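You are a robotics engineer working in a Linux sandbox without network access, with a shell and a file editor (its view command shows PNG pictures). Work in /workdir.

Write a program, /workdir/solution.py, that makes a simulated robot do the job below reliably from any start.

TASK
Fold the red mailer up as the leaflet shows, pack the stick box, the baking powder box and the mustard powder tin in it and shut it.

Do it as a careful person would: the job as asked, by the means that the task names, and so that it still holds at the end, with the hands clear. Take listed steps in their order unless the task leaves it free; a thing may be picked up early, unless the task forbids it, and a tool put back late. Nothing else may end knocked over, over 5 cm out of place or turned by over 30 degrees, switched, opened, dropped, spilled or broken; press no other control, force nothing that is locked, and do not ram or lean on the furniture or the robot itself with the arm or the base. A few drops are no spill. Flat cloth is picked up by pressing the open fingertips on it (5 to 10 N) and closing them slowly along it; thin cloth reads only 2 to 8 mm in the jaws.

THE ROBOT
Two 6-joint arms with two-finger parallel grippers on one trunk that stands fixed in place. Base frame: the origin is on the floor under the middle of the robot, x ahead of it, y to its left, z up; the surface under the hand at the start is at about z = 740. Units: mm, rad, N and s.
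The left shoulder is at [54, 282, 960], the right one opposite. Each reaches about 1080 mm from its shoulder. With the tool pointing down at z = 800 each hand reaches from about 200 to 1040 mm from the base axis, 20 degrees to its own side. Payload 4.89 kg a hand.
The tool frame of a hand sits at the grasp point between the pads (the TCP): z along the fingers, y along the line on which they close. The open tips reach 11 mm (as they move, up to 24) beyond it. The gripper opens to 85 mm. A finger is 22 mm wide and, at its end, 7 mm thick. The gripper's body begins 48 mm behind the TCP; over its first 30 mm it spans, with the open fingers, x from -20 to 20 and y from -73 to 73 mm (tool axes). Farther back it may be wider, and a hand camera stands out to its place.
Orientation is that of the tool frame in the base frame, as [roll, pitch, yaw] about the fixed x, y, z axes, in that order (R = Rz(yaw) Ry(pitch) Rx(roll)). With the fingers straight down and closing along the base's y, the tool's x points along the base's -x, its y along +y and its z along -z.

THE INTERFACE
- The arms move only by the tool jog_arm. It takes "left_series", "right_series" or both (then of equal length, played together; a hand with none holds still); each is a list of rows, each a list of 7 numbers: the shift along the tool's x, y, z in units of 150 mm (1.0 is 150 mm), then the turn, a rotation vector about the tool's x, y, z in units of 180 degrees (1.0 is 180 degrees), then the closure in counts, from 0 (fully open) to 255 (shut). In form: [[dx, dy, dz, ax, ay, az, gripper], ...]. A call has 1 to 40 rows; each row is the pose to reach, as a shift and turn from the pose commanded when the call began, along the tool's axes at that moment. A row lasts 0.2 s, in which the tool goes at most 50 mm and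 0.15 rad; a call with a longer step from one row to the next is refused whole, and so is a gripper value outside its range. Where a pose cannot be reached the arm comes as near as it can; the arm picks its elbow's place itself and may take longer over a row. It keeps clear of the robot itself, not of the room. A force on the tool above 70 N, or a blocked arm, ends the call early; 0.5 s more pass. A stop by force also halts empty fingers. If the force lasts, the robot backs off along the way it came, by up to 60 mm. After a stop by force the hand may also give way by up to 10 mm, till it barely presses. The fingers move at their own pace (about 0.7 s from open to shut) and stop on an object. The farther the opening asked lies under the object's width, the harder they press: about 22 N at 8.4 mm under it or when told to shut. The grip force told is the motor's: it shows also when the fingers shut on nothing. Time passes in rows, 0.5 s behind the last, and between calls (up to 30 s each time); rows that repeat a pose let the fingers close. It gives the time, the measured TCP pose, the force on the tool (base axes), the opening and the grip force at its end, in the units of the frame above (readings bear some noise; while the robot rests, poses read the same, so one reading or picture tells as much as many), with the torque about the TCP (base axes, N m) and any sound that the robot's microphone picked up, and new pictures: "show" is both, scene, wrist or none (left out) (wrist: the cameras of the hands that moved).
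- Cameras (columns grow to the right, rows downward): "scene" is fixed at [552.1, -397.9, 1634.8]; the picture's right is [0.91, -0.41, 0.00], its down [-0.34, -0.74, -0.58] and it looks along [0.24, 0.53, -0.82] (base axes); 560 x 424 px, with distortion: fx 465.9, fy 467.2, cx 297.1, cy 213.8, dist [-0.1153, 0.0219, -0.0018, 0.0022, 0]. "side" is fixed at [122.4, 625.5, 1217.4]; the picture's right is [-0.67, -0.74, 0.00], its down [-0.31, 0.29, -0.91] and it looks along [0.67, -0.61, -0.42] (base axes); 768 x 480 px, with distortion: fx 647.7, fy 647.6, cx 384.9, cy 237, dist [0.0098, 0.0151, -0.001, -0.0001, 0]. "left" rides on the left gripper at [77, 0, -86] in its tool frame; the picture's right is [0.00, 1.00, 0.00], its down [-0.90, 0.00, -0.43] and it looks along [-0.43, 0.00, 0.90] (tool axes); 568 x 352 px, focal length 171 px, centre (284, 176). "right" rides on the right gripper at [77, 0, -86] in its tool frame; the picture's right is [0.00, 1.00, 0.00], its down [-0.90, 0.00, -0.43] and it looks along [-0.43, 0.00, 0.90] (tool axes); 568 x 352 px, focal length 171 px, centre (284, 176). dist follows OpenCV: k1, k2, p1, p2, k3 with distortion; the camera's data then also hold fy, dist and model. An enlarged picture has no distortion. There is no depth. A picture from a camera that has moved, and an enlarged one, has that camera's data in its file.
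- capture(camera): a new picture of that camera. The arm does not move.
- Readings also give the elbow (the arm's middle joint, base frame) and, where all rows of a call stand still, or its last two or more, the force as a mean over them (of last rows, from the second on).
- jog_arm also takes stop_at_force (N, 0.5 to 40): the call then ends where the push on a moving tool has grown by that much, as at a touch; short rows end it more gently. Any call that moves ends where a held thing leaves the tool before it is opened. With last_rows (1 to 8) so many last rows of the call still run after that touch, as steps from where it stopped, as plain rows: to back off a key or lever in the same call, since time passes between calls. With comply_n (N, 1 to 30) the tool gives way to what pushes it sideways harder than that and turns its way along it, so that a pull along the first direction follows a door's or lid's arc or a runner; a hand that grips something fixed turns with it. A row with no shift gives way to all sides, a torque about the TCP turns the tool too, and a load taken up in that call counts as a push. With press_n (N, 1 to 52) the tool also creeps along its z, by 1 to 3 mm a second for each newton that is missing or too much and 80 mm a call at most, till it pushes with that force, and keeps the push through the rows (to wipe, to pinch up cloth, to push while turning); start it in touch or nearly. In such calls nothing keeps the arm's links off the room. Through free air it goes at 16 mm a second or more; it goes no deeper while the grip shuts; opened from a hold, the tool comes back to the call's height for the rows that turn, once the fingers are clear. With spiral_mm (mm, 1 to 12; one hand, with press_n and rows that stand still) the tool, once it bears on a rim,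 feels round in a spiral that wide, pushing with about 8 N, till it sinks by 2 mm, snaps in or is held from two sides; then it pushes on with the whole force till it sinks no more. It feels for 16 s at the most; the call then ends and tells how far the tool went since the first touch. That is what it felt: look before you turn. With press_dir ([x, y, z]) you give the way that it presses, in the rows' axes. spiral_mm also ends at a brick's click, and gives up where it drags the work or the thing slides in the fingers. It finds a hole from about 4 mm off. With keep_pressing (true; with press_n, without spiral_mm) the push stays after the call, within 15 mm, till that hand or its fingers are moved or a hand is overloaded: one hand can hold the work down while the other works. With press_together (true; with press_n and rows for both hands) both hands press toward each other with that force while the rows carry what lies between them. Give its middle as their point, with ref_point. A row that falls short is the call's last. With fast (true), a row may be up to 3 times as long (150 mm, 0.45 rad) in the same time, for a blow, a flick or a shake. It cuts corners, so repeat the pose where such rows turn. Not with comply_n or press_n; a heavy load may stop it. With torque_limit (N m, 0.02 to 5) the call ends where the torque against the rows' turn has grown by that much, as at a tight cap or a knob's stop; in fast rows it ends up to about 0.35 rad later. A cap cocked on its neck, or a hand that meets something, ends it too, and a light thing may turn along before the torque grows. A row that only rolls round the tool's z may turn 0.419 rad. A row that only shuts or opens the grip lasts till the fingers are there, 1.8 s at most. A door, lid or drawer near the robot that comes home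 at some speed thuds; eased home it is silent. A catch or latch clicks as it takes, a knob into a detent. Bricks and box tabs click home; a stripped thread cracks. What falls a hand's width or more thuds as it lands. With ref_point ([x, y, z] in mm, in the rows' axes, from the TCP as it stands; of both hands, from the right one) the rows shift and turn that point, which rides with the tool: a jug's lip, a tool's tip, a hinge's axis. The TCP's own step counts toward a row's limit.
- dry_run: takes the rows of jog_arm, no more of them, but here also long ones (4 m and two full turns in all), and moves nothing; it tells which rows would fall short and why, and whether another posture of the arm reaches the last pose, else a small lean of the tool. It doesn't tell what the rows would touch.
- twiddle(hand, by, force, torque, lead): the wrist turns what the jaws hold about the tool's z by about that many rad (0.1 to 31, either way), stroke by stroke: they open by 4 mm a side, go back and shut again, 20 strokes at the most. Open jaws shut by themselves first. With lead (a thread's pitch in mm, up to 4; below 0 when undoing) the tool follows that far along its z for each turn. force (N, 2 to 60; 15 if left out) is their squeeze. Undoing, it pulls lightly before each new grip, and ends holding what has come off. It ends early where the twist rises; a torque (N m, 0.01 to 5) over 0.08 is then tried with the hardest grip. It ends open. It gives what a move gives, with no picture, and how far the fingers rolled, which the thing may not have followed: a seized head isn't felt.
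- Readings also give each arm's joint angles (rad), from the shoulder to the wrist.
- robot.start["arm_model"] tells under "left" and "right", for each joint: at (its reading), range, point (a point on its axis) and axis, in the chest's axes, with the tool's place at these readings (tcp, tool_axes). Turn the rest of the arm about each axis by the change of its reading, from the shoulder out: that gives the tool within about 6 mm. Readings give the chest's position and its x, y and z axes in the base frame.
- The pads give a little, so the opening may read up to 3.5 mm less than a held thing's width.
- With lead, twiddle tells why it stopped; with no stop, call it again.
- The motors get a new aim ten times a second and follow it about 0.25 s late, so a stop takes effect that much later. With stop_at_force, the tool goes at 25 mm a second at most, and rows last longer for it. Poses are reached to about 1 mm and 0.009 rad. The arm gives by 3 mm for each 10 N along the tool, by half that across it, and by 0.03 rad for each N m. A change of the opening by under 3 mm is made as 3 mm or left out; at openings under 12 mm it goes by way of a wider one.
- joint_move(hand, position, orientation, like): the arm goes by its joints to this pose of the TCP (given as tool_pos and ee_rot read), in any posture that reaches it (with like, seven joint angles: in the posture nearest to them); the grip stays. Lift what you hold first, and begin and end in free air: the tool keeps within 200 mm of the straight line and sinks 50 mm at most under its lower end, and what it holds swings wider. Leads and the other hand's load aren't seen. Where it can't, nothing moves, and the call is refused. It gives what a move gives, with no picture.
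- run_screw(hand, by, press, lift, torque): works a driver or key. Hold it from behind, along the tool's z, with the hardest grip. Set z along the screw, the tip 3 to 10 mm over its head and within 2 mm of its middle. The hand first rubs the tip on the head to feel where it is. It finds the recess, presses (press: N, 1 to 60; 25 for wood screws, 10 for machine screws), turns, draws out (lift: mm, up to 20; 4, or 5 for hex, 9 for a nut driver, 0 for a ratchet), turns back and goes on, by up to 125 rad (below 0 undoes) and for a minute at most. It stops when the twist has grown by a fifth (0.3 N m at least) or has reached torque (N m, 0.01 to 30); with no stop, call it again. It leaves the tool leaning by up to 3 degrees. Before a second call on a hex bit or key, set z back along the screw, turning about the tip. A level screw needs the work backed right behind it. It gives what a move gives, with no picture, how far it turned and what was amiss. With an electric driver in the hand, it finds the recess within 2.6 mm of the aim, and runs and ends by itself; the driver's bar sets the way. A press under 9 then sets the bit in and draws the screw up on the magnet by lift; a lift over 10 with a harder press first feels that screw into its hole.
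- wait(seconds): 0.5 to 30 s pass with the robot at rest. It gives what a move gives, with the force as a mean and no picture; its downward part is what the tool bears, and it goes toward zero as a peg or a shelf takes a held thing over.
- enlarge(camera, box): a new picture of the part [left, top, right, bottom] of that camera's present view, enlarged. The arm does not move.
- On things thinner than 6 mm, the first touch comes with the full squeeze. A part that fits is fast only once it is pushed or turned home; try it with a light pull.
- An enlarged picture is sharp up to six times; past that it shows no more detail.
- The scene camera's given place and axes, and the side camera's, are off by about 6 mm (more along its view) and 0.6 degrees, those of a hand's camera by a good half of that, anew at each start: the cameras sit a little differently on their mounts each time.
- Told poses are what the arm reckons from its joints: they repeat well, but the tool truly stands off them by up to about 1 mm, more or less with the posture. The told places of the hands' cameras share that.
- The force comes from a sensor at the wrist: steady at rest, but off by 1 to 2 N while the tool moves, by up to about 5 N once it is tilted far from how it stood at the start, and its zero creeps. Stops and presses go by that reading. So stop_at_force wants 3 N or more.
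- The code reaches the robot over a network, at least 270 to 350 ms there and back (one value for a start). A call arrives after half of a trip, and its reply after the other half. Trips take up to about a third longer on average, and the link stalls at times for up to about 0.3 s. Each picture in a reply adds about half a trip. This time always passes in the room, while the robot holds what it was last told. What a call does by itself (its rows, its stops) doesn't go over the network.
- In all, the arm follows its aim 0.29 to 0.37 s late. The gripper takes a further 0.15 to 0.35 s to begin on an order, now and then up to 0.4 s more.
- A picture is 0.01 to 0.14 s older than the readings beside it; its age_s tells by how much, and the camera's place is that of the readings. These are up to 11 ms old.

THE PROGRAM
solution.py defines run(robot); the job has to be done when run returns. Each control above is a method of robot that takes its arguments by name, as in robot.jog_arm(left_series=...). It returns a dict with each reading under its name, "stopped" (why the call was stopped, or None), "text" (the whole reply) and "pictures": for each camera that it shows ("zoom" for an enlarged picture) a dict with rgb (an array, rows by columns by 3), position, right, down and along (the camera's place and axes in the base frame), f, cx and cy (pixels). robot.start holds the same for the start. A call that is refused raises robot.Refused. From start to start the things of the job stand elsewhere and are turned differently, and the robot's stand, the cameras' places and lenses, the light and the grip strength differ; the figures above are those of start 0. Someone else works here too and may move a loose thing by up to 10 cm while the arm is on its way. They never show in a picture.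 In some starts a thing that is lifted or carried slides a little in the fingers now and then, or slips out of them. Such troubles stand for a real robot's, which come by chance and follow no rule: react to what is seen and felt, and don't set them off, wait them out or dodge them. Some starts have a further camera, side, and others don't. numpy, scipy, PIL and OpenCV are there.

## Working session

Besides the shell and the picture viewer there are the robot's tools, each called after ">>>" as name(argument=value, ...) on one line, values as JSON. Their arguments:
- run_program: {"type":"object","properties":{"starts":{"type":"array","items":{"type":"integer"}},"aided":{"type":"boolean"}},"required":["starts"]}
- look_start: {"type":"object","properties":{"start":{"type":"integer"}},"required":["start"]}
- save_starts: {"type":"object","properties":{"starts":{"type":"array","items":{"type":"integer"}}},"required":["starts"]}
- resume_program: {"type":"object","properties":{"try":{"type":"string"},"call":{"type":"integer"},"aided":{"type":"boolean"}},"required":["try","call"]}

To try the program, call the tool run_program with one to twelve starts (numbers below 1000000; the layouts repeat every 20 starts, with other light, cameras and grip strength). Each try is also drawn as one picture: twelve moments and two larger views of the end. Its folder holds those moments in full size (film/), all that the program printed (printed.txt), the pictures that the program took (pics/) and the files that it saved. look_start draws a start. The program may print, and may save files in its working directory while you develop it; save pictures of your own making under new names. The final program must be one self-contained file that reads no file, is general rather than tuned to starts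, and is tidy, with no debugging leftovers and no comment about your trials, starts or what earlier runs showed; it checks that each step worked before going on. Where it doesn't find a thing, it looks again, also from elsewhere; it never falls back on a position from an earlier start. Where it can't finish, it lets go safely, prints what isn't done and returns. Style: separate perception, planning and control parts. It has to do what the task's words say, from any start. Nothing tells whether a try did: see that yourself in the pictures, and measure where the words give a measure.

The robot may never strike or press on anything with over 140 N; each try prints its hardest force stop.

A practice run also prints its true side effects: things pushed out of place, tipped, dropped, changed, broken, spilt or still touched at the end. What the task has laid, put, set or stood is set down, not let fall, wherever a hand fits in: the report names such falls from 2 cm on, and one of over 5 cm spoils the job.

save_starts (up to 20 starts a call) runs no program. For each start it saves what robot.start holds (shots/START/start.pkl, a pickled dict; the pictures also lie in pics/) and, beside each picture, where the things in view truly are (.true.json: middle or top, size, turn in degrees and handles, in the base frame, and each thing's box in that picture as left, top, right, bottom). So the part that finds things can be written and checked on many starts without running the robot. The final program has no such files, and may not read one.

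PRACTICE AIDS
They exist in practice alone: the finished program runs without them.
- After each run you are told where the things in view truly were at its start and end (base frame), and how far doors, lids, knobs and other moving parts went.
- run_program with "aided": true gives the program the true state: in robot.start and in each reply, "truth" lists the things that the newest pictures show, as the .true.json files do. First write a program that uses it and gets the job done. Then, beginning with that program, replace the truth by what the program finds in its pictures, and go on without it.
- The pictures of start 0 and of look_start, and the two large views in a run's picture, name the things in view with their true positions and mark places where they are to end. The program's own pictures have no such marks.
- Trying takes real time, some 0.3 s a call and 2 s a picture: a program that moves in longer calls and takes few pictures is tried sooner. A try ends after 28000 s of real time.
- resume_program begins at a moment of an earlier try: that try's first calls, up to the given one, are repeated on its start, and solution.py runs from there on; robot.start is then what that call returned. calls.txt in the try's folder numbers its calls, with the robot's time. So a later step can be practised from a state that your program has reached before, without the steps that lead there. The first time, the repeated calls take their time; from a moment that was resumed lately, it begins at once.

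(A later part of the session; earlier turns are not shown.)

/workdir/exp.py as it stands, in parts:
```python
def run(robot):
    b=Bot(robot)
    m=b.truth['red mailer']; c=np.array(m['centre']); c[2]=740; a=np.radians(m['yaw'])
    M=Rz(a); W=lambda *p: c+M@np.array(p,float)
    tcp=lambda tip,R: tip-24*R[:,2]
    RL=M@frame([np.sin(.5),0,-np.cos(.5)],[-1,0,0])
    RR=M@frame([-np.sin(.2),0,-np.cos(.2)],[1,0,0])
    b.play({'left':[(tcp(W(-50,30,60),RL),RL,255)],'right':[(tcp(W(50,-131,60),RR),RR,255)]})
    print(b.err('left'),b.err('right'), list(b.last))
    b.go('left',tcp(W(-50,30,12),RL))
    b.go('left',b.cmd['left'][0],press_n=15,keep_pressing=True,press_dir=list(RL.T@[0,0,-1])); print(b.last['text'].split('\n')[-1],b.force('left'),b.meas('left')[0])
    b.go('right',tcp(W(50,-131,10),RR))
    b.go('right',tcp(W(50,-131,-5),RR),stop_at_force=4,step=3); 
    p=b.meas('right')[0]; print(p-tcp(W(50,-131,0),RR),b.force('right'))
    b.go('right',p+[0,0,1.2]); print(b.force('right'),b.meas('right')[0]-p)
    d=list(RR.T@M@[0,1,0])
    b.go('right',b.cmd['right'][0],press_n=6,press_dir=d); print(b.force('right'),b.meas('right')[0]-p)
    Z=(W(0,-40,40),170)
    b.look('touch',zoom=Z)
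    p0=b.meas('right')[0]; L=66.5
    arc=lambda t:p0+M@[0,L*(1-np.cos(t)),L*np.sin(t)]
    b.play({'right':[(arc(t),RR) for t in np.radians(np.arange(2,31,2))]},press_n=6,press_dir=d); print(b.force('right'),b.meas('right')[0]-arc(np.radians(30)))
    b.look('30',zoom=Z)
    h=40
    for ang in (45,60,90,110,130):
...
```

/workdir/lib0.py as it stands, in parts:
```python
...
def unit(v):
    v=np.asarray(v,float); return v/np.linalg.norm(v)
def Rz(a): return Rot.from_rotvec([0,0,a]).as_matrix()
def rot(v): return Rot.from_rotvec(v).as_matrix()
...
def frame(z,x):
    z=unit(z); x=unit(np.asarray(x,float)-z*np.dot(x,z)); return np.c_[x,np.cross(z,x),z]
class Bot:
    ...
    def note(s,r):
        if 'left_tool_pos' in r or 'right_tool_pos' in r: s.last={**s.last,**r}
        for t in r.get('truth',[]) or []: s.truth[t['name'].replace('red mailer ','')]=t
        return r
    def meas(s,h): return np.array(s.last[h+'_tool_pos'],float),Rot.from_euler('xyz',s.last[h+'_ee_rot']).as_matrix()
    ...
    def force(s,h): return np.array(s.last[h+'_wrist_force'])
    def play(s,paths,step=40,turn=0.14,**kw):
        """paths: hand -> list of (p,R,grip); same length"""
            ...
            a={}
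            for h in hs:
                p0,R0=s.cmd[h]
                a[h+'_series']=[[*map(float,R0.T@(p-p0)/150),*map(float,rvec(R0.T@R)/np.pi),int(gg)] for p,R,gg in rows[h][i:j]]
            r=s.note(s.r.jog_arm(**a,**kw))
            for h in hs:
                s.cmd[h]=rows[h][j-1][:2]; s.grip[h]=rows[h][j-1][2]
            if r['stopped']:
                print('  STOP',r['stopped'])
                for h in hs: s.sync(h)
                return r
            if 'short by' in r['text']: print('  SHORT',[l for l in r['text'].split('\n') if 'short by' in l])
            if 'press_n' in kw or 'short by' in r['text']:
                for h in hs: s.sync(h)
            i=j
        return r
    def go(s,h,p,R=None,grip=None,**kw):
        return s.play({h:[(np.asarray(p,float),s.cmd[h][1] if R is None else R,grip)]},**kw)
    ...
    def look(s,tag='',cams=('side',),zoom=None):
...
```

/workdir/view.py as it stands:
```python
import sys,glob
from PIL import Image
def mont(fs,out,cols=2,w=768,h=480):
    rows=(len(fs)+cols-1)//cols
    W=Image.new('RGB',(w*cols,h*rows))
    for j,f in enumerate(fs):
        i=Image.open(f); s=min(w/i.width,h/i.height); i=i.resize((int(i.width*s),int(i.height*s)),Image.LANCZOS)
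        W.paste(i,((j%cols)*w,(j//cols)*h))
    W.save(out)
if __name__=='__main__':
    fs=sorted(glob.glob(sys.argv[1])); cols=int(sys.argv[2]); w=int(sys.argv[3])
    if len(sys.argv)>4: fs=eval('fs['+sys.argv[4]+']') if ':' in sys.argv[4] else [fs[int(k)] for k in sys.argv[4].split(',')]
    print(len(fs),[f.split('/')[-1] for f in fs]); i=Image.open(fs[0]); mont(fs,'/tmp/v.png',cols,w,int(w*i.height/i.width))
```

>>> run_program(starts=[3], aided=true)

```text
start 3: the program ran to its end; ended at 63 s after 30 calls; force stops 0; side effects: gift box is still touched; picture: runs/004_start3/film.png
truly, at the start (base frame, mm): red mailer middle [589.0, -41.0, 741.0], turned -79.0 degrees; stick box middle [727.0, 240.0, 749.0], turned 179.0 degrees; red mailer inside top [593.0, -40.0, 743.0], turned -79.0 degrees; baking powder box middle [676.0, -363.0, 749.0], turned -67.0 degrees; mustard powder tin middle [510.0, -275.0, 749.0], turned 58.0 degrees; red mailer right inner wall middle [627.0, -243.0, 741.0], turned to 0.0 degrees (shut 90.0, open 0.0); red mailer left inner wall middle [550.0, 160.0, 741.0], turned to 0.0 degrees (shut 90.0, open 0.0); red mailer right front ear middle [524.0, -176.0, 741.0], turned to -0.0 degrees (shut 90.0, open 0.0); red mailer left back ear middle [653.0, 94.0, 741.0], turned to 0.0 degrees (shut 90.0, open 0.0); red mailer right wall top middle [621.0, -207.0, 741.0], turned to 0.0 degrees (shut 90.0, open 0.0); red mailer left wall top middle [557.0, 125.0, 741.0], turned to 0.0 degrees (shut 90.0, open 0.0); red mailer left lid wing middle [743.0, 102.0, 741.0], turned to 0.0 degrees (shut 90.0, open 0.0); red mailer left outer wall middle [564.0, 89.0, 741.0], turned to -0.0 degrees (shut 90.0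, open 0.0); red mailer right outer wall middle [614.0, -171.0, 741.0], turned to -0.0 degrees (shut 90.0, open 0.0); red mailer left front ear middle [479.0, 60.0, 741.0], turned to -0.0 degrees (shut 90.0, open 0.0); red mailer right back ear middle [698.0, -142.0, 741.0], turned to 0.0 degrees (shut 90.0, open 0.0)
truly, at the end (base frame, mm): red mailer middle [589.0, -41.0, 741.0], turned -79.0 degrees; stick box middle [727.0, 240.0, 749.0], turned 179.0 degrees; red mailer inside top [593.0, -41.0, 743.0], turned -79.0 degrees; baking powder box middle [676.0, -363.0, 749.0], turned -67.0 degrees; mustard powder tin middle [510.0, -275.0, 749.0], turned 58.0 degrees; red mailer left outer wall middle [564.0, 88.0, 741.0], turned to 0.0 degrees (shut 90.0, open 0.0); red mailer left back ear middle [654.0, 93.0, 742.0], turned to 0.0 degrees (shut 90.0, open 0.0); red mailer front wall middle [501.0, -58.0, 742.0], turned to 0.2 degrees (shut 90.0, open 0.0); red mailer back wall middle [678.0, -24.0, 741.0], turned to 0.0 degrees (shut 90.0, open 0.0); red mailer right front ear middle [525.0, -176.0, 742.0], turned to -0.0 degrees (shut 90.0, open 0.0); red mailer left wall top middle [557.0, 124.0, 742.0], turned to -0.0 degrees (shut 90.0, open 0.0); red mailer left front ear middle [480.0, 60.0, 742.0], turned to 0.0 degrees (shut 90.0, open 0.0); red mailer left inner wall middle [550.0, 160.0, 742.0], turned to -0.0 degrees (shut 90.0, open 0.0); red mailer left lid wing middle [743.0, 102.0, 741.0], turned to 0.0 degrees (shut 90.0, open 0.0); red mailer lid middle [765.0, -7.0, 742.0], turned to -0.0 degrees (shut 90.0, open 0.0); red mailer right outer wall middle [615.0, -171.0, 742.0], turned to 0.0 degrees (shut 90.0, open 0.0)
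truly, parts that move: red mailer right inner wall turns from 90 (shut) to 0 (open) degrees: 0 at the start, 0 to 0 on the way, 0 at the end; red mailer left inner wall turns from 90 (shut) to 0 (open) degrees: 0 at the start, 0 to 0 on the way, -0 at the end; red mailer right front ear turns from 90 (shut) to 0 (open) degrees: -0 at the start, -0 to -0 on the way, -0 at the end; red mailer left back ear turns from 90 (shut) to 0 (open) degrees: 0 at the start, 0 to 0 on the way, 0 at the end; red mailer right wall top turns from 90 (shut) to 0 (open) degrees: 0 at the start, 0 to 0 on the way, -0 at the end; red mailer left wall top turns from 90 (shut) to 0 (open) degrees: 0 at the start, 0 to 0 on the way, -0 at the end; red mailer left lid wing turns from 90 (shut) to 0 (open) degrees: 0 at the start, 0 to 0 on the way, 0 at the end; red mailer left outer wall turns from 90 (shut) to 0 (open) degrees: -0 at the start, -0 to -0 on the way, 0 at the end
(array([ 0.1,  0.1, -0.6]), array([ 0.1, -0. ,  0. ])) (array([-0.1, -0. , -0.2]), array([-0.1, -0. , -0.1])) ['stopped', 'text', 'clock', 'left_tool_pos', 'left_ee_rot', 'left_wrist_force', 'left_wrist_torque', 'left_gripper_width', 'left_gripper_force', 'left_joint angles', 'left_elbow', 'right_tool_pos', 'right_ee_rot', 'right_wrist_force', 'right_wrist_torque', 'right_gripper_width', 'right_gripper_force', 'right_joint angles', 'right_elbow', 'chest position', 'chest axes', 'truth', 'pictures', 'arm_model', "left joints allow a turn about the tool's z of", "right joints allow a turn about the tool's z of"]
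chest axes: [[1.0, 0.0, 0.0001], [0.0, 1.0, 0.0], [-0.0001, 0.0, 1.0]] [-2.3 -0.7  4.1] [606.7  25.6 769.6]
  STOP stopped in row 5 (right hand): the force on the tool changed by as much as was asked; the commanded pose now lies on the row's line, as far along as the tool got
[-0.1  0.5  2.3] [0.4 0.6 1.7]
[0.3 0.9 0.9] [-0.4 -0.1  1. ]
[-0.1  0.4  0.8] [1.5 0.1 1.4]
touch [589.0, -41.0, 741.0] -79.0 0 
[0.1 0.4 0.6] [25.8  5.  -0.2]
30 [589.0, -41.0, 741.0] -79.0 0 
[0.6 0.7 1. ]
45 [589.0, -41.0, 741.0] -79.0 0 
[0.2 0.8 0.6]
60 [589.0, -41.0, 741.0] -79.0 0 
  released [589.0, -41.0, 741.0] -79.0 0 
[0.  0.8 0.3]
90 [589.0, -41.0, 741.0] -79.0 0 
  released [589.0, -41.0, 741.0] -79.0 0 
[0.4 0.9 0.9]
110 [589.0, -41.0, 741.0] -79.0 0 
  released [589.0, -41.0, 741.0] -79.0 0 
[0.5 0.8 0.7]
130 [589.0, -41.0, 741.0] -79.0 0 
  released [589.0, -41.0, 741.0] -79.0 0 
later [589.0, -41.0, 741.0] -79.0 0
```

```bash
cd /workdir; cat >> lib0.py <<'E'
    def press(s,h,n,d,rows=8,**kw):
        p,R=s.cmd[h]
        return s.play({h:[(p,R)]*rows},press_n=n,press_dir=[float(v) for v in R.T@unit(d)],**kw)
E
python3 - <<'E'
s=open('exp.py').read()
s=s.replace("""b.go('left',b.cmd['left'][0],press_n=15,keep_pressing=True,press_dir=list(RL.T@[0,0,-1])); print(b.last['text'].split('\\n')[-1],""","b.press('left',15,[0,0,-1],keep_pressing=True); print(")
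s=s.replace("b.go('right',b.cmd['right'][0],press_n=6,press_dir=d)","b.press('right',6,M@[0,1,0])").replace(", list(b.last)","").replace("p+[0,0,1.2]","p+[0,0,.8]")
open('exp.py','w').write(s)
E
cat lib0.py exp.py > solution.py
```

```text
(no output)
```

>>> run_program(starts=[3], aided=true)

```text
start 3: the program ran to its end; ended at 66 s after 30 calls; force stops 0; side effects: gift box is still touched; picture: runs/005_start3/film.png
truly, at the start (base frame, mm): red mailer middle [589.0, -41.0, 741.0], turned -79.0 degrees; stick box middle [727.0, 240.0, 749.0], turned 179.0 degrees; red mailer inside top [593.0, -40.0, 743.0], turned -79.0 degrees; baking powder box middle [676.0, -363.0, 749.0], turned -67.0 degrees; mustard powder tin middle [510.0, -275.0, 749.0], turned 58.0 degrees; red mailer right inner wall middle [627.0, -243.0, 741.0], turned to 0.0 degrees (shut 90.0, open 0.0); red mailer left inner wall middle [550.0, 160.0, 741.0], turned to 0.0 degrees (shut 90.0, open 0.0); red mailer right front ear middle [524.0, -176.0, 741.0], turned to -0.0 degrees (shut 90.0, open 0.0); red mailer left back ear middle [653.0, 94.0, 741.0], turned to 0.0 degrees (shut 90.0, open 0.0); red mailer right wall top middle [621.0, -207.0, 741.0], turned to 0.0 degrees (shut 90.0, open 0.0); red mailer left wall top middle [557.0, 125.0, 741.0], turned to 0.0 degrees (shut 90.0, open 0.0); red mailer left lid wing middle [743.0, 102.0, 741.0], turned to 0.0 degrees (shut 90.0, open 0.0); red mailer left outer wall middle [564.0, 89.0, 741.0], turned to -0.0 degrees (shut 90.0, open 0.0); red mailer right outer wall middle [614.0, -171.0, 741.0], turned to -0.0 degrees (shut 90.0, open 0.0); red mailer left front ear middle [479.0, 60.0,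 741.0], turned to -0.0 degrees (shut 90.0, open 0.0); red mailer right back ear middle [698.0, -142.0, 741.0], turned to 0.0 degrees (shut 90.0, open 0.0)
truly, at the end (base frame, mm): red mailer middle [592.0, -41.0, 741.0], turned -78.0 degrees; stick box middle [727.0, 240.0, 749.0], turned 179.0 degrees; red mailer inside top [596.0, -41.0, 743.0], turned -78.0 degrees; baking powder box middle [676.0, -363.0, 749.0], turned -67.0 degrees; mustard powder tin middle [510.0, -275.0, 749.0], turned 58.0 degrees; red mailer left outer wall middle [564.0, 88.0, 741.0], turned to 0.0 degrees (shut 90.0, open 0.0); red mailer front wall middle [504.0, -60.0, 742.0], turned to 0.7 degrees (shut 90.0, open 0.0); red mailer left back ear middle [653.0, 95.0, 742.0], turned to 0.0 degrees (shut 90.0, open 0.0); red mailer back wall middle [680.0, -22.0, 741.0], turned to 0.0 degrees (shut 90.0, open 0.0); red mailer right front ear middle [531.0, -178.0, 742.0], turned to 0.0 degrees (shut 90.0, open 0.0); red mailer left wall top middle [556.0, 124.0, 742.0], turned to -0.0 degrees (shut 90.0, open 0.0); red mailer left front ear middle [480.0, 57.0, 742.0], turned to 0.0 degrees (shut 90.0, open 0.0); red mailer left inner wall middle [549.0, 159.0, 742.0], turned to -0.0 degrees (shut 90.0, open 0.0); red mailer left lid wing middle [743.0, 106.0, 741.0], turned to 0.0 degrees (shut 90.0, open 0.0); red mailer lid middle [766.0, -4.0, 742.0], turned to -0.0 degrees (shut 90.0, open 0.0); red mailer right outer wall middle [620.0, -170.0, 742.0], turned to 0.0 degrees (shut 90.0, open 0.0)
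truly, parts that move: red mailer right inner wall turns from 90 (shut) to 0 (open) degrees: 0 at the start, 0 to 0 on the way, 0 at the end; red mailer left inner wall turns from 90 (shut) to 0 (open) degrees: 0 at the start, 0 to 0 on the way, -0 at the end; red mailer right front ear turns from 90 (shut) to 0 (open) degrees: -0 at the start, -0 to -0 on the way, 0 at the end; red mailer left back ear turns from 90 (shut) to 0 (open) degrees: 0 at the start, 0 to 0 on the way, 0 at the end; red mailer right wall top turns from 90 (shut) to 0 (open) degrees: 0 at the start, 0 to 0 on the way, -0 at the end; red mailer left wall top turns from 90 (shut) to 0 (open) degrees: 0 at the start, 0 to 0 on the way, -0 at the end; red mailer left lid wing turns from 90 (shut) to 0 (open) degrees: 0 at the start, 0 to 0 on the way, 0 at the end; red mailer left outer wall turns from 90 (shut) to 0 (open) degrees: -0 at the start, -0 to -0 on the way, 0 at the end
(array([ 0.3, -0. ,  0. ]), array([ 0.2, -0. ,  0.1])) (array([-0.1,  0.1, -0.1]), array([-0.1,  0.1, -0.2]))
[-5.7 -1.3 14.6] [606.8  25.1 769.1]
  STOP stopped in row 5 (right hand): the force on the tool changed by as much as was asked; the commanded pose now lies on the row's line, as far along as the tool got
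[-0.3  0.5  2.1] [0.2 0.5 0.9]
[0.  0.7 0.9] [-0.1  0.1  0.1]
[-3.6 -2.8  1.1] [ 4.9 -0.1  0.5]
touch [591.0, -41.0, 741.0] -78.0 0 
[-0.1  0.6  1. ] [20.   5.2  0.4]
30 [592.0, -41.0, 741.0] -78.0 0 
[0.1 0.6 1. ]
45 [592.0, -41.0, 741.0] -78.0 0 
[-0.5  0.9  0.4]
60 [592.0, -41.0, 741.0] -78.0 0 
  released [592.0, -41.0, 741.0] -78.0 0 
[0.3 0.8 0.7]
90 [592.0, -41.0, 741.0] -78.0 0 
  released [592.0, -41.0, 741.0] -78.0 0 
[0.2 0.9 0.7]
110 [592.0, -41.0, 741.0] -78.0 0 
  released [592.0, -41.0, 741.0] -78.0 0 
[-0.1  0.9  1. ]
130 [592.0, -41.0, 741.0] -78.0 0 
  released [592.0, -41.0, 741.0] -78.0 0 
later [592.0, -41.0, 741.0] -78.0 0
```

```bash
cd /workdir; python3 view.py 'runs/005_start3/pics/*zoom.png' 2 768 0:2
```

```text
2 ['010_zoom.png', '012_zoom.png']
```

View /tmp/v.png

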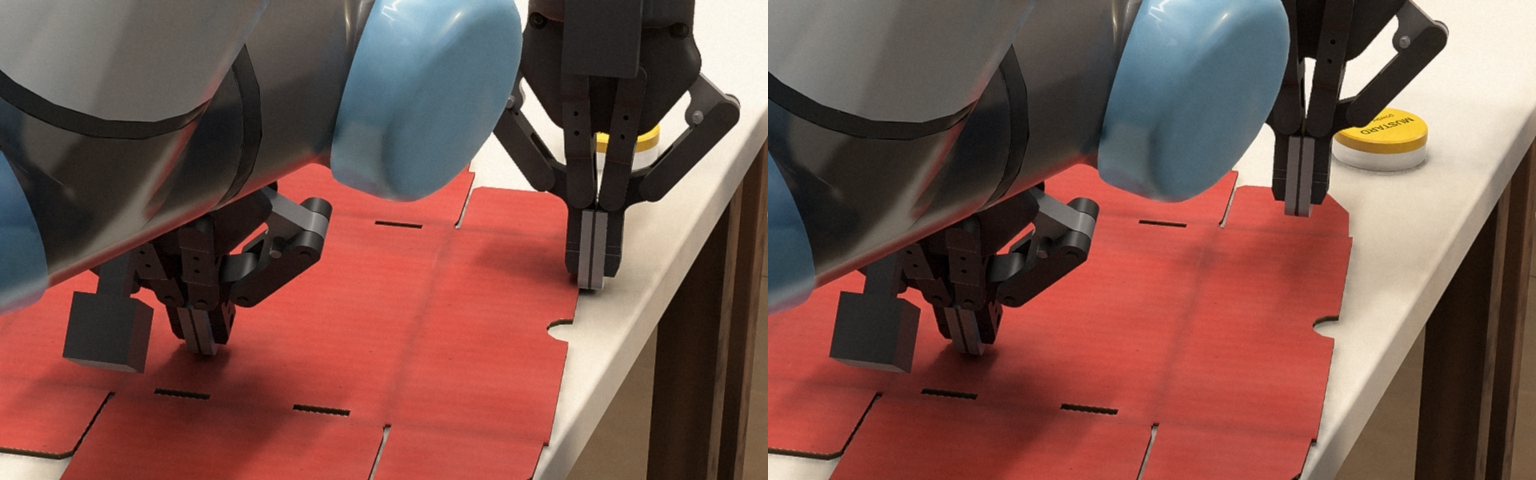

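```bash
cd /workdir; cat >> lib0.py <<'E'
    def st(s,tag,h='right',ref=None):
        m=s.truth.get('red mailer',{}); ab=lambda n:''.join(w[0] for w in n.split()).upper()
        print(tag,'F',s.force(h),'' if ref is None else s.meas(h)[0]-ref,m.get('centre'),m.get('yaw'),m.get('tilt'),' '.join(f"{ab(n)}={t['now']:.1f}" for n,t in sorted(s.truth.items()) if abs(t.get('now',0))>.5))
E
cat > exp.py <<'E'
def run(robot):
    b=Bot(robot)
    m=b.truth['red mailer']; c=np.array(m['centre']); c[2]=740; a=np.radians(m['yaw'])
    M=Rz(a); W=lambda *p: c+M@np.array(p,float)
    tcp=lambda tip,R: tip-24*R[:,2]
    RL=M@frame([np.sin(.7),0,-np.cos(.7)],[1,0,0])
    RL=M@frame([np.sin(.7),0,-np.cos(.7)],[-1,0,0])
    RR=M@frame([0,np.sin(.08),-np.cos(.08)],[1,0,0])
    sg=np.sign(RR[:,1]@M[:,1])
    tr=lambda tip: tip-RR@[0,-sg*42.6,11]
    b.play({'left':[(tcp(W(0,30,60),RL),RL,255)],'right':[(tr(W(40,-128,60)),RR,0)]})
    b.go('left',tcp(W(0,30,14),RL))
    b.press('left',25,[0,0,-1],keep_pressing=True); print(b.force('left'),b.meas('left')[0])
    b.go('right',tr(W(40,-128,6)))
    b.go('right',tr(W(40,-128,-5)),stop_at_force=4,step=3); 
    p=b.meas('right')[0]; print(p-tr(W(40,-128,0)),b.force('right'))
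    b.go('right',p+[0,0,.8]); print(b.force('right'),b.meas('right')[0]-p)
    d=list(RR.T@M@[0,1,0])
    b.press('right',8,M@[0,1,0]); print(b.force('right'),b.meas('right')[0]-p)
    Z=(W(20,-80,30),120)
    b.look('touch',zoom=Z)
    p0=b.meas('right')[0]; L=66.5
    arc=lambda t:p0+M@[0,L*(1-np.cos(t)),L*np.sin(t)]
    for k in range(10):
        q=b.cmd['right'][0]; t0=np.radians(3*k)
        b.play({'right':[(q+arc(t0+t)-arc(t0),RR) for t in np.radians([1,2,3])]},press_n=8,press_dir=d); b.st(k,ref=p0)
        if k in (1,4,9): b.look('',zoom=Z)
    h=40
    for ang in (45,60,90,110,130):
        t=np.radians(ang); hh=min(h,L*np.sin(t)-10)
        q=p0+M@[0,L-hh/np.tan(t),hh]
        b.go('right',q,step=8); b.st(ang)
        b.go('right',p0+M@[0,-10,20],step=20); b.st('  rel')
    robot.wait(seconds=20); b.look('later',zoom=Z)
E
cat lib0.py exp.py > solution.py
```

```text
(no output)
```

>>> run_program(starts=[3], aided=true)

```text
start 3: the program ran to its end; ended at 79 s after 33 calls; force stops 0; side effects: gift box is still touched; picture: runs/006_start3/film.png
truly, at the start (base frame, mm): red mailer middle [589.0, -41.0, 741.0], turned -79.0 degrees; stick box middle [727.0, 240.0, 749.0], turned 179.0 degrees; red mailer inside top [593.0, -40.0, 743.0], turned -79.0 degrees; baking powder box middle [676.0, -363.0, 749.0], turned -67.0 degrees; mustard powder tin middle [510.0, -275.0, 749.0], turned 58.0 degrees; red mailer right inner wall middle [627.0, -243.0, 741.0], turned to 0.0 degrees (shut 90.0, open 0.0); red mailer left inner wall middle [550.0, 160.0, 741.0], turned to 0.0 degrees (shut 90.0, open 0.0); red mailer right front ear middle [524.0, -176.0, 741.0], turned to -0.0 degrees (shut 90.0, open 0.0); red mailer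 left back ear middle [653.0, 94.0, 741.0], turned to 0.0 degrees (shut 90.0, open 0.0); red mailer right wall top middle [621.0, -207.0, 741.0], turned to 0.0 degrees (shut 90.0, open 0.0); red mailer left wall top middle [557.0, 125.0, 741.0], turned to 0.0 degrees (shut 90.0, open 0.0); red mailer left lid wing middle [743.0, 102.0, 741.0], turned to 0.0 degrees (shut 90.0, open 0.0); red mailer left outer wall middle [564.0, 89.0, 741.0], turned to -0.0 degrees (shut 90.0, open 0.0); red mailer right outer wall middle [614.0, -171.0, 741.0], turned to -0.0 degrees (shut 90.0, open 0.0); red mailer left front ear middle [479.0, 60.0, 741.0], turned to -0.0 degrees (shut 90.0, open 0.0); red mailer right back ear middle [698.0, -142.0, 741.0], turned to 0.0 degrees (shut 90.0, open 0.0)
truly, at the end (base frame, mm): red mailer middle [589.0, -41.0, 741.0], turned -79.0 degrees; stick box middle [727.0, 240.0, 749.0], turned 179.0 degrees; red mailer inside top [593.0, -41.0, 743.0], turned -79.0 degrees; baking powder box middle [676.0, -363.0, 749.0], turned -67.0 degrees; mustard powder tin middle [510.0, -275.0, 749.0], turned 58.0 degrees; red mailer front wall middle [501.0, -58.0, 741.0], turned to -0.0 degrees (shut 90.0, open 0.0); red mailer back wall middle [678.0, -24.0, 741.0], turned to 0.0 degrees (shut 90.0, open 0.0); red mailer right front ear middle [525.0, -176.0, 742.0], turned to 0.0 degrees (shut 90.0, open 0.0); red mailer left back ear middle [654.0, 93.0, 742.0], turned to 0.0 degrees (shut 90.0, open 0.0); red mailer left outer wall middle [564.0, 88.0, 742.0], turned to 0.0 degrees (shut 90.0, open 0.0); red mailer right outer wall middle [614.0, -171.0, 741.0], turned to 0.0 degrees (shut 90.0, open 0.0); red mailer right back ear middle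 [699.0, -143.0, 742.0], turned to 0.0 degrees (shut 90.0, open 0.0); red mailer lid middle [765.0, -8.0, 742.0], turned to -0.0 degrees (shut 90.0, open 0.0); red mailer left wall top middle [557.0, 124.0, 742.0], turned to -0.0 degrees (shut 90.0, open 0.0); red mailer right wall top middle [621.0, -207.0, 742.0], turned to -0.0 degrees (shut 90.0, open 0.0); red mailer left front ear middle [480.0, 60.0, 741.0], turned to 0.0 degrees (shut 90.0, open 0.0)
truly, parts that move: red mailer right inner wall turns from 90 (shut) to 0 (open) degrees: 0 at the start, 0 to 0 on the way, 0 at the end; red mailer left inner wall turns from 90 (shut) to 0 (open) degrees: 0 at the start, 0 to 0 on the way, 0 at the end; red mailer right front ear turns from 90 (shut) to 0 (open) degrees: -0 at the start, -0 to -0 on the way, 0 at the end; red mailer left back ear turns from 90 (shut) to 0 (open) degrees: 0 at the start, 0 to 0 on the way, 0 at the end; red mailer right wall top turns from 90 (shut) to 0 (open) degrees: 0 at the start, 0 to 0 on the way, -0 at the end; red mailer left wall top turns from 90 (shut) to 0 (open) degrees: 0 at the start, 0 to 0 on the way, -0 at the end; red mailer left lid wing turns from 90 (shut) to 0 (open) degrees: 0 at the start, 0 to 0 on the way, 0 at the end; red mailer left outer wall turns from 90 (shut) to 0 (open) degrees: -0 at the start, -0 to -0 on the way, 0 at the end
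[-7.2 -1.6 25.7] [615.7 -19.7 768.2]
  STOP stopped in row 4 (right hand): the force on the tool changed by as much as was asked; the commanded pose now lies on the row's line, as far along as the tool got
[-0.6  0.1  0.6] [0.2 0.1 0.4]
[0.3 0.3 0.3] [0.  0.  0.2]
[-1.9  0.9  4.8] [10.6  2.4  2.1]
touch [589.0, -41.0, 741.0] -79.0 0 
0 F [-0.2 -0.1  0. ] [3.5 0.5 2. ] [589.0, -41.0, 741.0] -79.0 0 
1 F [0.  0.  0.1] [10.2  1.8  5.5] [589.0, -41.0, 741.0] -79.0 0 
 [589.0, -41.0, 741.0] -79.0 0 
2 F [ 0.   0.1 -0.2] [17.2  3.1  8.8] [589.0, -41.0, 741.0] -79.0 0 
3 F [ 0.1  0.1 -0.1] [24.6  4.6 12.6] [589.0, -41.0, 741.0] -79.0 0 
4 F [-0.1  0.1  0.1] [32.5  6.1 16.2] [589.0, -41.0, 741.0] -79.0 0 
 [589.0, -41.0, 741.0] -79.0 0 
5 F [ 0.1 -0.2  0.1] [40.3  7.4 19.1] [589.0, -41.0, 741.0] -79.0 0 
6 F [0.  0.4 0.1] [47.8  9.  23. ] [589.0, -41.0, 741.0] -79.0 0 
7 F [0.3 0.2 0.3] [56.  10.5 25.6] [589.0, -41.0, 741.0] -79.0 0 
8 F [ 0.   0.1 -0.1] [63.5 12.2 29. ] [589.0, -41.0, 741.0] -79.0 0 
9 F [0.1 0.6 0.2] [71.5 13.7 31.6] [589.0, -41.0, 741.0] -79.0 0 
 [589.0, -41.0, 741.0] -79.0 0 
45 F [0.5 0.3 0. ]  [589.0, -41.0, 741.0] -79.0 0 
  rel F [0.3 0.6 0.2]  [589.0, -41.0, 741.0] -79.0 0 
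60 F [0.2 0.4 0. ]  [589.0, -41.0, 741.0] -79.0 0 
  rel F [ 0.6  0.1 -0.1]  [589.0, -41.0, 741.0] -79.0 0 
90 F [-0.1  0.2  0. ]  [589.0, -41.0, 741.0] -79.0 0 
  rel F [0.1 0.3 0. ]  [589.0, -41.0, 741.0] -79.0 0 
110 F [-0.1  0.4  0. ]  [589.0, -41.0, 741.0] -79.0 0 
  rel F [0.4 0.1 0. ]  [589.0, -41.0, 741.0] -79.0 0 
130 F [0.  0.5 0.1]  [589.0, -41.0, 741.0] -79.0 0 
  rel F [0.2 0.2 0.5]  [589.0, -41.0, 741.0] -79.0 0 
later [589.0, -41.0, 741.0] -79.0 0
```

```bash
cd /workdir; python3 view.py 'runs/006_start3/pics/*zoom.png' 2 768 0:2
```

```text
2 ['010_zoom.png', '013_zoom.png']
```

View /tmp/v.png

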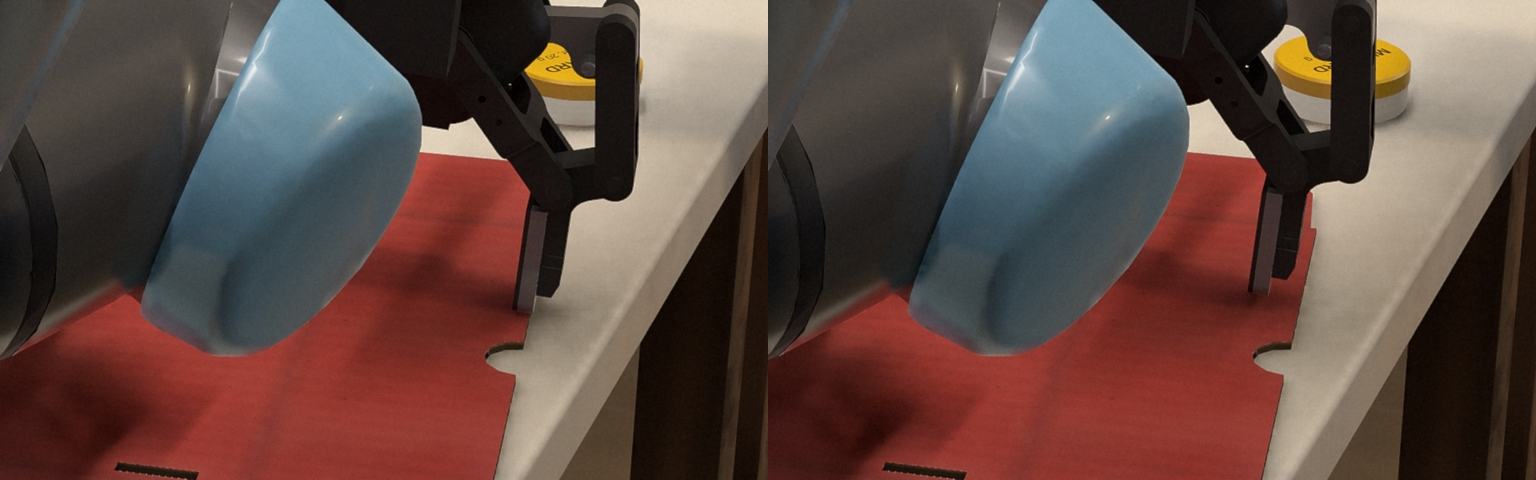

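```bash
cd /workdir; cat > exp.py <<'E'
def run(robot):
    b=Bot(robot)
    m=b.truth['red mailer']; c=np.array(m['centre']); c[2]=740; a=np.radians(m['yaw'])
    M=Rz(a); W=lambda *p: c+M@np.array(p,float)
    tcp=lambda tip,R: tip-24*R[:,2]
    RL=M@frame([np.sin(.7),0,-np.cos(.7)],[-1,0,0])
    b.go('left',tcp(W(0,30,60),RL),RL,255)
    b.go('left',tcp(W(0,30,14),RL))
    b.press('left',25,[0,0,-1],keep_pressing=True)
    Z=(W(20,-80,30),120); b.look('',zoom=Z)
    for name,RR,off,g in (('side',M@frame([0,0,-1],[0,-1,0]),[-11,0,24],255),('back',M@frame([0,0,-1],[1,0,0]),[0,-7,24],255),('pad',M@frame([0,np.sin(.05),-np.cos(.05)],[1,0,0]),[0,42.6,11],0)):
        tr=lambda tip: tip-RR@off
        print(name)
        b.go('right',tr(W(40,-127,60)),RR,g)
        b.go('right',tr(W(40,-127,4)))
        b.go('right',tr(W(40,-127,-5)),stop_at_force=4,step=1); 
        p=b.meas('right')[0]; ref=tr(W(40,-123,0)); f0=b.force('right')
        def pr(k): print('  ',k,M.T@(b.meas('right')[0]-ref),M.T@(b.force('right')-f0),b.truth['front wall']['now'])
        pr('down')
        for k in range(20):
            b.go('right',p+M@[0,2+.5*k,0]); pr(k)
            f=M.T@(b.force('right')-f0)
            if f[1]<-4 or f[2]>3: break
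        p0=b.cmd['right'][0]; L=66.5
        arc=lambda t:p0+M@[0,L*(1-np.cos(t)),L*np.sin(t)]
        for t in (1,2,3,5,8,12,16,20):
            b.go('right',arc(np.radians(t)),step=2); pr(f'lift{t}')
        b.look('',zoom=Z)
        b.go('right',b.cmd['right'][0]+M@[0,-20,0]); pr('rel')
        if b.truth['front wall']['now']>2:
            b.go('right',tr(W(40,-127,60))); b.go('right',tr(W(40,-100,60))); b.go('right',tr(W(40,-100,4))); b.go('right',tr(W(40,-100,60))); pr('flat')
E
cat lib0.py exp.py > solution.py
```

```text
(no output)
```

>>> run_program(starts=[3], aided=true)

```text
start 3: the program ran to its end; ended at 99 s after 71 calls; force stops 0; side effects: gift box is still touched; picture: runs/007_start3/film.png
truly, at the start (base frame, mm): red mailer middle [589.0, -41.0, 741.0], turned -79.0 degrees; stick box middle [727.0, 240.0, 749.0], turned 179.0 degrees; red mailer inside top [593.0, -40.0, 743.0], turned -79.0 degrees; baking powder box middle [676.0, -363.0, 749.0], turned -67.0 degrees; mustard powder tin middle [510.0, -275.0, 749.0], turned 58.0 degrees; red mailer right inner wall middle [627.0, -243.0, 741.0], turned to 0.0 degrees (shut 90.0, open 0.0); red mailer left inner wall middle [550.0, 160.0, 741.0], turned to 0.0 degrees (shut 90.0, open 0.0); red mailer right front ear middle [524.0, -176.0, 741.0], turned to -0.0 degrees (shut 90.0, open 0.0); red mailer left back ear middle [653.0, 94.0, 741.0], turned to 0.0 degrees (shut 90.0, open 0.0); red mailer right wall top middle [621.0, -207.0, 741.0], turned to 0.0 degrees (shut 90.0, open 0.0); red mailer left wall top middle [557.0, 125.0, 741.0], turned to 0.0 degrees (shut 90.0, open 0.0); red mailer left lid wing middle [743.0, 102.0, 741.0], turned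 to 0.0 degrees (shut 90.0, open 0.0); red mailer left outer wall middle [564.0, 89.0, 741.0], turned to -0.0 degrees (shut 90.0, open 0.0); red mailer right outer wall middle [614.0, -171.0, 741.0], turned to -0.0 degrees (shut 90.0, open 0.0); red mailer left front ear middle [479.0, 60.0, 741.0], turned to -0.0 degrees (shut 90.0, open 0.0); red mailer right back ear middle [698.0, -142.0, 741.0], turned to 0.0 degrees (shut 90.0, open 0.0)
truly, at the end (base frame, mm): red mailer middle [590.0, -42.0, 741.0], turned -79.0 degrees; stick box middle [727.0, 240.0, 749.0], turned 179.0 degrees; red mailer inside top [594.0, -41.0, 743.0], turned -79.0 degrees; baking powder box middle [676.0, -363.0, 749.0], turned -67.0 degrees; mustard powder tin middle [510.0, -275.0, 749.0], turned 58.0 degrees; red mailer front wall middle [502.0, -59.0, 741.0], turned to -0.0 degrees (shut 90.0, open 0.0); red mailer back wall middle [679.0, -24.0, 741.0], turned to 0.0 degrees (shut 90.0, open 0.0); red mailer right front ear middle [527.0, -177.0, 742.0], turned to 0.0 degrees (shut 90.0, open 0.0); red mailer left back ear middle [654.0, 93.0, 742.0], turned to 0.0 degrees (shut 90.0, open 0.0); red mailer left outer wall middle [565.0, 88.0, 742.0], turned to 0.0 degrees (shut 90.0, open 0.0); red mailer right outer wall middle [616.0, -171.0, 742.0], turned to 0.0 degrees (shut 90.0, open 0.0); red mailer right back ear middle [701.0, -142.0, 742.0], turned to 0.0 degrees (shut 90.0, open 0.0); red mailer lid middle [766.0, -7.0, 742.0], turned to -0.0 degrees (shut 90.0, open 0.0); red mailer left wall top middle [558.0, 124.0, 742.0], turned to -0.0 degrees (shut 90.0, open 0.0); red mailer left front ear middle [480.0, 59.0, 742.0], turned to 0.0 degrees (shut 90.0,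 open 0.0); red mailer right wall top middle [623.0, -207.0, 742.0], turned to -0.0 degrees (shut 90.0, open 0.0)
truly, parts that move: red mailer right inner wall turns from 90 (shut) to 0 (open) degrees: 0 at the start, 0 to 0 on the way, 0 at the end; red mailer left inner wall turns from 90 (shut) to 0 (open) degrees: 0 at the start, 0 to 0 on the way, 0 at the end; red mailer right front ear turns from 90 (shut) to 0 (open) degrees: -0 at the start, -0 to -0 on the way, 0 at the end; red mailer left back ear turns from 90 (shut) to 0 (open) degrees: 0 at the start, 0 to 0 on the way, 0 at the end; red mailer right wall top turns from 90 (shut) to 0 (open) degrees: 0 at the start, 0 to 0 on the way, -0 at the end; red mailer left wall top turns from 90 (shut) to 0 (open) degrees: 0 at the start, 0 to 0 on the way, -0 at the end; red mailer left lid wing turns from 90 (shut) to 0 (open) degrees: 0 at the start, 0 to 0 on the way, 0 at the end; red mailer left outer wall turns from 90 (shut) to 0 (open) degrees: -0 at the start, -0 to -0 on the way, 0 at the end
.5 4.7] [ 0.  -5.1 -1.5] 4.0
   lift8 [0.1 2.8 9.4] [-0.2 -0.1 -0.3] 0.5
   lift12 [-0.3  2.8 14. ] [-0.2  0.2 -0.6] 0.5
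   lift16 [-0.6  3.9 18.5] [-0.4 -0.1 -0.4] 0.5
   lift20 [-0.4  4.9 22.8] [-0.3 -0.5 -0.5] 0.5
 [590.0, -42.0, 741.0] -79.0 0 
   rel [ -0. -14.  23.] [-0.7 -0.3  0.1] 0.5
back
  STOP stopped in row 6 (right hand): the force on the tool changed by as much as was asked; the commanded pose now lies on the row's line, as far along as the tool got
   down [-0.5 -4.3  0.1] [0. 0. 0.] 0.5
   0 [-0.2 -1.5  0.3] [-0.2 -0.3  0.4] 0.5
   1 [-0.3 -1.5  0.5] [-0.  -0.1  0.3] 0.5
   2 [-0.3 -1.5  0.4] [-0.3 -0.3  0.3] 0.5
   3 [-0.5  0.1  0.2] [ 0.  -0.3  0. ] 0.5
   4 [-0.6 -0.   0.3] [-0.1 -0.2  0.2] 0.5
   5 [-0.3  1.   0.1] [-0.7 -1.3  1.8] 0.5
   6 [-0.3  1.1  0.1] [-0.8 -0.7  1.7] 0.5
   7 [-0.6  1.4  0.2] [ 0.5 -1.   0. ] 0.5
   8 [-0.5  1.5  0.2] [-1.2 -2.5 -0.3] 0.5
   9 [-0.4  1.5  0.2] [-0.8 -2.8 -0.2] 0.5
   10 [-0.4  1.9  0.2] [-0.1 -5.2  0.6] 0.5
   lift1 [-0.4  2.   0.7] [-0.1 -5.2 -0.3] 1.0
   lift2 [-0.6  2.1  1.3] [-0.3 -5.  -0.2] 1.5
   lift3 [-0.3  2.2  2.9] [-0.2 -5.2 -0.9] 2.8
   lift5 [-0.3  2.3  4.9] [-0.1 -5.2 -1.1] 4.5
   lift8 [-0.6  2.7  8.5] [-0.3 -4.5 -1.8] 7.6
   lift12 [-0.1  4.7 13.8] [ 0.   0.1 -0.4] -0.0
   lift16 [-0.1  6.2 18.4] [-0.3  0.1 -0.2] -0.0
   lift20 [ 0.2  7.5 22.5] [-0.2  0.1 -0.1] -0.0
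 [590.0, -42.0, 741.0] -79.0 0 
   rel [  0.1 -12.5  23.2] [ 0.2 -0.   0.2] -0.0
pad
  STOP stopped in row 8 (right hand): the force on the tool changed by as much as was asked; the commanded pose now lies on the row's line, as far along as the tool got
   down [ 0.2 -3.2  0.1] [0. 0. 0.] -0.0
   0 [ 0.4 -1.5 -0.1] [-0.6 -0.9  1.2] -0.0
   1 [ 0.9 -0.6  0.3] [-0.2  0.1 -0.3] -0.0
   2 [ 0.5 -0.1  0.1] [ 0.4 -0.8  1.2] -0.0
   3 [ 0.5 -0.1  0.1] [ 0.4 -0.3  1.3] -0.0
   4 [-0.2  0.4  0.1] [-0.2  0.  -0.3] -0.0
   5 [-0.   0.9 -0.1] [-1.4 -2.1  1.2] -0.0
   6 [ 0.1  1.  -0.1] [-2.1 -3.3 -0.3] 0.0
   7 [ 0.1  1.  -0.1] [-2.1 -3.3 -0.4] 0.0
   8 [ 0.1  1.2 -0.2] [-1.1 -5.5  0.1] 0.0
   lift1 [0.1 1.3 0.3] [-0.8 -5.8 -0.9] 0.5
   lift2 [0.4 1.4 2. ] [-0.9 -5.7 -1. ] 1.8
   lift3 [0.5 1.5 2.4] [-0.9 -5.6 -0.8] 2.3
   lift5 [0.3 1.9 5. ] [-1.  -5.4 -1.5] 4.6
   lift8 [0.5 2.2 8.4] [-1.  -5.1 -2.5] 7.3
   lift12 [ 0.8  2.9 12.8] [-0.9 -4.2 -2.4] 10.4
   lift16 [ 0.6  5.5 18.3] [-0.3 -0.  -0.6] -0.0
   lift20 [-0.3  6.8 22.6] [-0.3 -0.5 -0.5] -0.0
 [590.0, -42.0, 741.0] -79.0 0 
   rel [ -0.1 -13.2  23. ] [-0.3  0.3 -0.5] -0.0
```

```bash
cd /workdir; cat $(ls -d runs/* | tail -1)/printed.txt | cut -c1-100
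```

```text
 [589.0, -41.0, 741.0] -79.0 0 
side
  STOP stopped in row 8 (right hand): the force on the tool changed by as much as was asked; the com
   down [ 0.2 -4.6  0. ] [0. 0. 0.] -0.0
   0 [ 0.1 -2.8  0.1] [-0.5 -0.4  1.2] -0.0
   1 [-0.5 -2.1  0.3] [ 0.2 -0.2 -0.2] -0.0
   2 [-0.1 -1.4  0. ] [-0.1 -1.   1.2] -0.0
   3 [-0.1 -1.4  0. ] [-0.5 -0.8  1.4] -0.0
   4 [ 0.1 -0.3  0.3] [-0.5 -0.8 -0.1] -0.0
   5 [-0.1 -0.2 -0.1] [ 1.  -2.3  1.4] -0.0
   6 [-0.1 -0.2 -0.1] [ 0.8 -2.7  1.2] -0.0
   7 [-0.1 -0.1  0. ] [-0.  -5.3  0.7] 0.0
   lift1 [ 0.1 -0.   0.5] [ 0.1 -4.7 -0.6] 0.5
   lift2 [-0.1  0.   1.2] [ 1.7 -4.2 -1. ] 1.0
   lift3 [-0.1  0.2  2.9] [-0.1 -4.5 -1. ] 2.3
   lift5 [0.3 0.5 4.7] [ 0.  -5.1 -1.5] 4.0
   lift8 [0.1 2.8 9.4] [-0.2 -0.1 -0.3] 0.5
   lift12 [-0.3  2.8 14. ] [-0.2  0.2 -0.6] 0.5
   lift16 [-0.6  3.9 18.5] [-0.4 -0.1 -0.4] 0.5
   lift20 [-0.4  4.9 22.8] [-0.3 -0.5 -0.5] 0.5
 [590.0, -42.0, 741.0] -79.0 0 
   rel [ -0. -14.  23.] [-0.7 -0.3  0.1] 0.5
back
  STOP stopped in row 6 (right hand): the force on the tool changed by as much as was asked; the com
   down [-0.5 -4.3  0.1] [0. 0. 0.] 0.5
   0 [-0.2 -1.5  0.3] [-0.2 -0.3  0.4] 0.5
   1 [-0.3 -1.5  0.5] [-0.  -0.1  0.3] 0.5
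   2 [-0.3 -1.5  0.4] [-0.3 -0.3  0.3] 0.5
   3 [-0.5  0.1  0.2] [ 0.  -0.3  0. ] 0.5
   4 [-0.6 -0.   0.3] [-0.1 -0.2  0.2] 0.5
   5 [-0.3  1.   0.1] [-0.7 -1.3  1.8] 0.5
   6 [-0.3  1.1  0.1] [-0.8 -0.7  1.7] 0.5
   7 [-0.6  1.4  0.2] [ 0.5 -1.   0. ] 0.5
   8 [-0.5  1.5  0.2] [-1.2 -2.5 -0.3] 0.5
   9 [-0.4  1.5  0.2] [-0.8 -2.8 -0.2] 0.5
   10 [-0.4  1.9  0.2] [-0.1 -5.2  0.6] 0.5
   lift1 [-0.4  2.   0.7] [-0.1 -5.2 -0.3] 1.0
   lift2 [-0.6  2.1  1.3] [-0.3 -5.  -0.2] 1.5
   lift3 [-0.3  2.2  2.9] [-0.2 -5.2 -0.9] 2.8
   lift5 [-0.3  2.3  4.9] [-0.1 -5.2 -1.1] 4.5
   lift8 [-0.6  2.7  8.5] [-0.3 -4.5 -1.8] 7.6
   lift12 [-0.1  4.7 13.8] [ 0.   0.1 -0.4] -0.0
   lift16 [-0.1  6.2 18.4] [-0.3  0.1 -0.2] -0.0
   lift20 [ 0.2  7.5 22.5] [-0.2  0.1 -0.1] -0.0
 [590.0, -42.0, 741.0] -79.0 0 
   rel [  0.1 -12.5  23.2] [ 0.2 -0.   0.2] -0.0
pad
  STOP stopped in row 8 (right hand): the force on the tool changed by as much as was asked; the com
   down [ 0.2 -3.2  0.1] [0. 0. 0.] -0.0
   0 [ 0.4 -1.5 -0.1] [-0.6 -0.9  1.2] -0.0
   1 [ 0.9 -0.6  0.3] [-0.2  0.1 -0.3] -0.0
   2 [ 0.5 -0.1  0.1] [ 0.4 -0.8  1.2] -0.0
   3 [ 0.5 -0.1  0.1] [ 0.4 -0.3  1.3] -0.0
   4 [-0.2  0.4  0.1] [-0.2  0.  -0.3] -0.0
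   5 [-0.   0.9 -0.1] [-1.4 -2.1  1.2] -0.0
   6 [ 0.1  1.  -0.1] [-2.1 -3.3 -0.3] 0.0
   7 [ 0.1  1.  -0.1] [-2.1 -3.3 -0.4] 0.0
   8 [ 0.1  1.2 -0.2] [-1.1 -5.5  0.1] 0.0
   lift1 [0.1 1.3 0.3] [-0.8 -5.8 -0.9] 0.5
   lift2 [0.4 1.4 2. ] [-0.9 -5.7 -1. ] 1.8
   lift3 [0.5 1.5 2.4] [-0.9 -5.6 -0.8] 2.3
   lift5 [0.3 1.9 5. ] [-1.  -5.4 -1.5] 4.6
   lift8 [0.5 2.2 8.4] [-1.  -5.1 -2.5] 7.3
   lift12 [ 0.8  2.9 12.8] [-0.9 -4.2 -2.4] 10.4
   lift16 [ 0.6  5.5 18.3] [-0.3 -0.  -0.6] -0.0
   lift20 [-0.3  6.8 22.6] [-0.3 -0.5 -0.5] -0.0
 [590.0, -42.0, 741.0] -79.0 0 
   rel [ -0.1 -13.2  23. ] [-0.3  0.3 -0.5] -0.0
```

```bash
cd /workdir; python3 - <<'E'
s=open('lib0.py').read()
s=s.replace("        for t in r.get('truth',[]) or []: s.truth","        if r.get('truth'): s.truth={}\n        for t in r.get('truth',[]) or []: s.truth")
s=s.replace("print('  STOP',r['stopped'])","if 'as was asked' not in r['stopped']: print('  STOP',r['stopped'])")
open('lib0.py','w').write(s)
E
cat > exp.py <<'E'
def run(robot):
    b=Bot(robot)
    m=b.truth['red mailer']; c=np.array(m['centre']); c[2]=740; a=np.radians(m['yaw'])
    M=Rz(a); W=lambda *p: c+M@np.array(p,float)
    tcp=lambda tip,R: tip-24*R[:,2]
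    RL=M@frame([np.sin(.7),0,-np.cos(.7)],[-1,0,0])
    b.go('left',tcp(W(0,20,60),RL),RL,255)
    b.go('left',tcp(W(0,20,14),RL))
    b.press('left',35,[0,0,-1],keep_pressing=True)
    Z=(W(60,-40,30),200); b.look('',zoom=Z)
    def lift(edge,inw,L,ang,pre,turn):
        inw=M@np.array(inw,float); RR=frame([0,0,-1],-inw); off=np.array([-11,0,24.])
        tr=lambda tip,R=RR: tip-R@off
        e=W(*edge,0)
        b.go('right',b.cmd['right'][0]*[1,1,0]+[0,0,880])
        b.go('right',tr(e-4*inw+[0,0,110]),RR,255); b.go('right',tr(e-4*inw+[0,0,4]))
        b.go('right',tr(e-4*inw-[0,0,5]),stop_at_force=4,step=1)
        p=b.meas('right')[0]; b.go('right',p+[0,0,.3])
        b.go('right',p+10*inw+[0,0,.3],stop_at_force=3,step=.5); b.st('touch',ref=tr(e))
        b.go('right',b.cmd['right'][0]+pre*inw); b.st('pre',ref=tr(e))
        p0=b.cmd['right'][0]+RR@off; hinge=e+inw*L+[0,0,1.5]; ax=np.cross([0,0,1],inw)
        def pose(t):
            R=rot(ax*t*turn)@RR; return tr(hinge+rot(ax*t)@(p0-hinge),R),R
        t0=0
        for t1 in ang:
            b.play({'right':[pose(t) for t in np.radians(np.linspace(t0,t1,5)[1:])]}); t0=t1; b.st(f' {t1}')
        b.look('',zoom=Z)
        b.go('right',b.cmd['right'][0]-20*inw); b.st('rel')
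    lift((40,-123),(0,1,0),66.5,(10,20,30,40),1.5,1)
    lift((238,0),(-1,0,0),135,(10,20,30,45),.7,1)
    lift((146,-82),(-1,0,0),50,(10,20,30,45),.7,1)
E
cat lib0.py exp.py > solution.py
```

```text
(no output)
```

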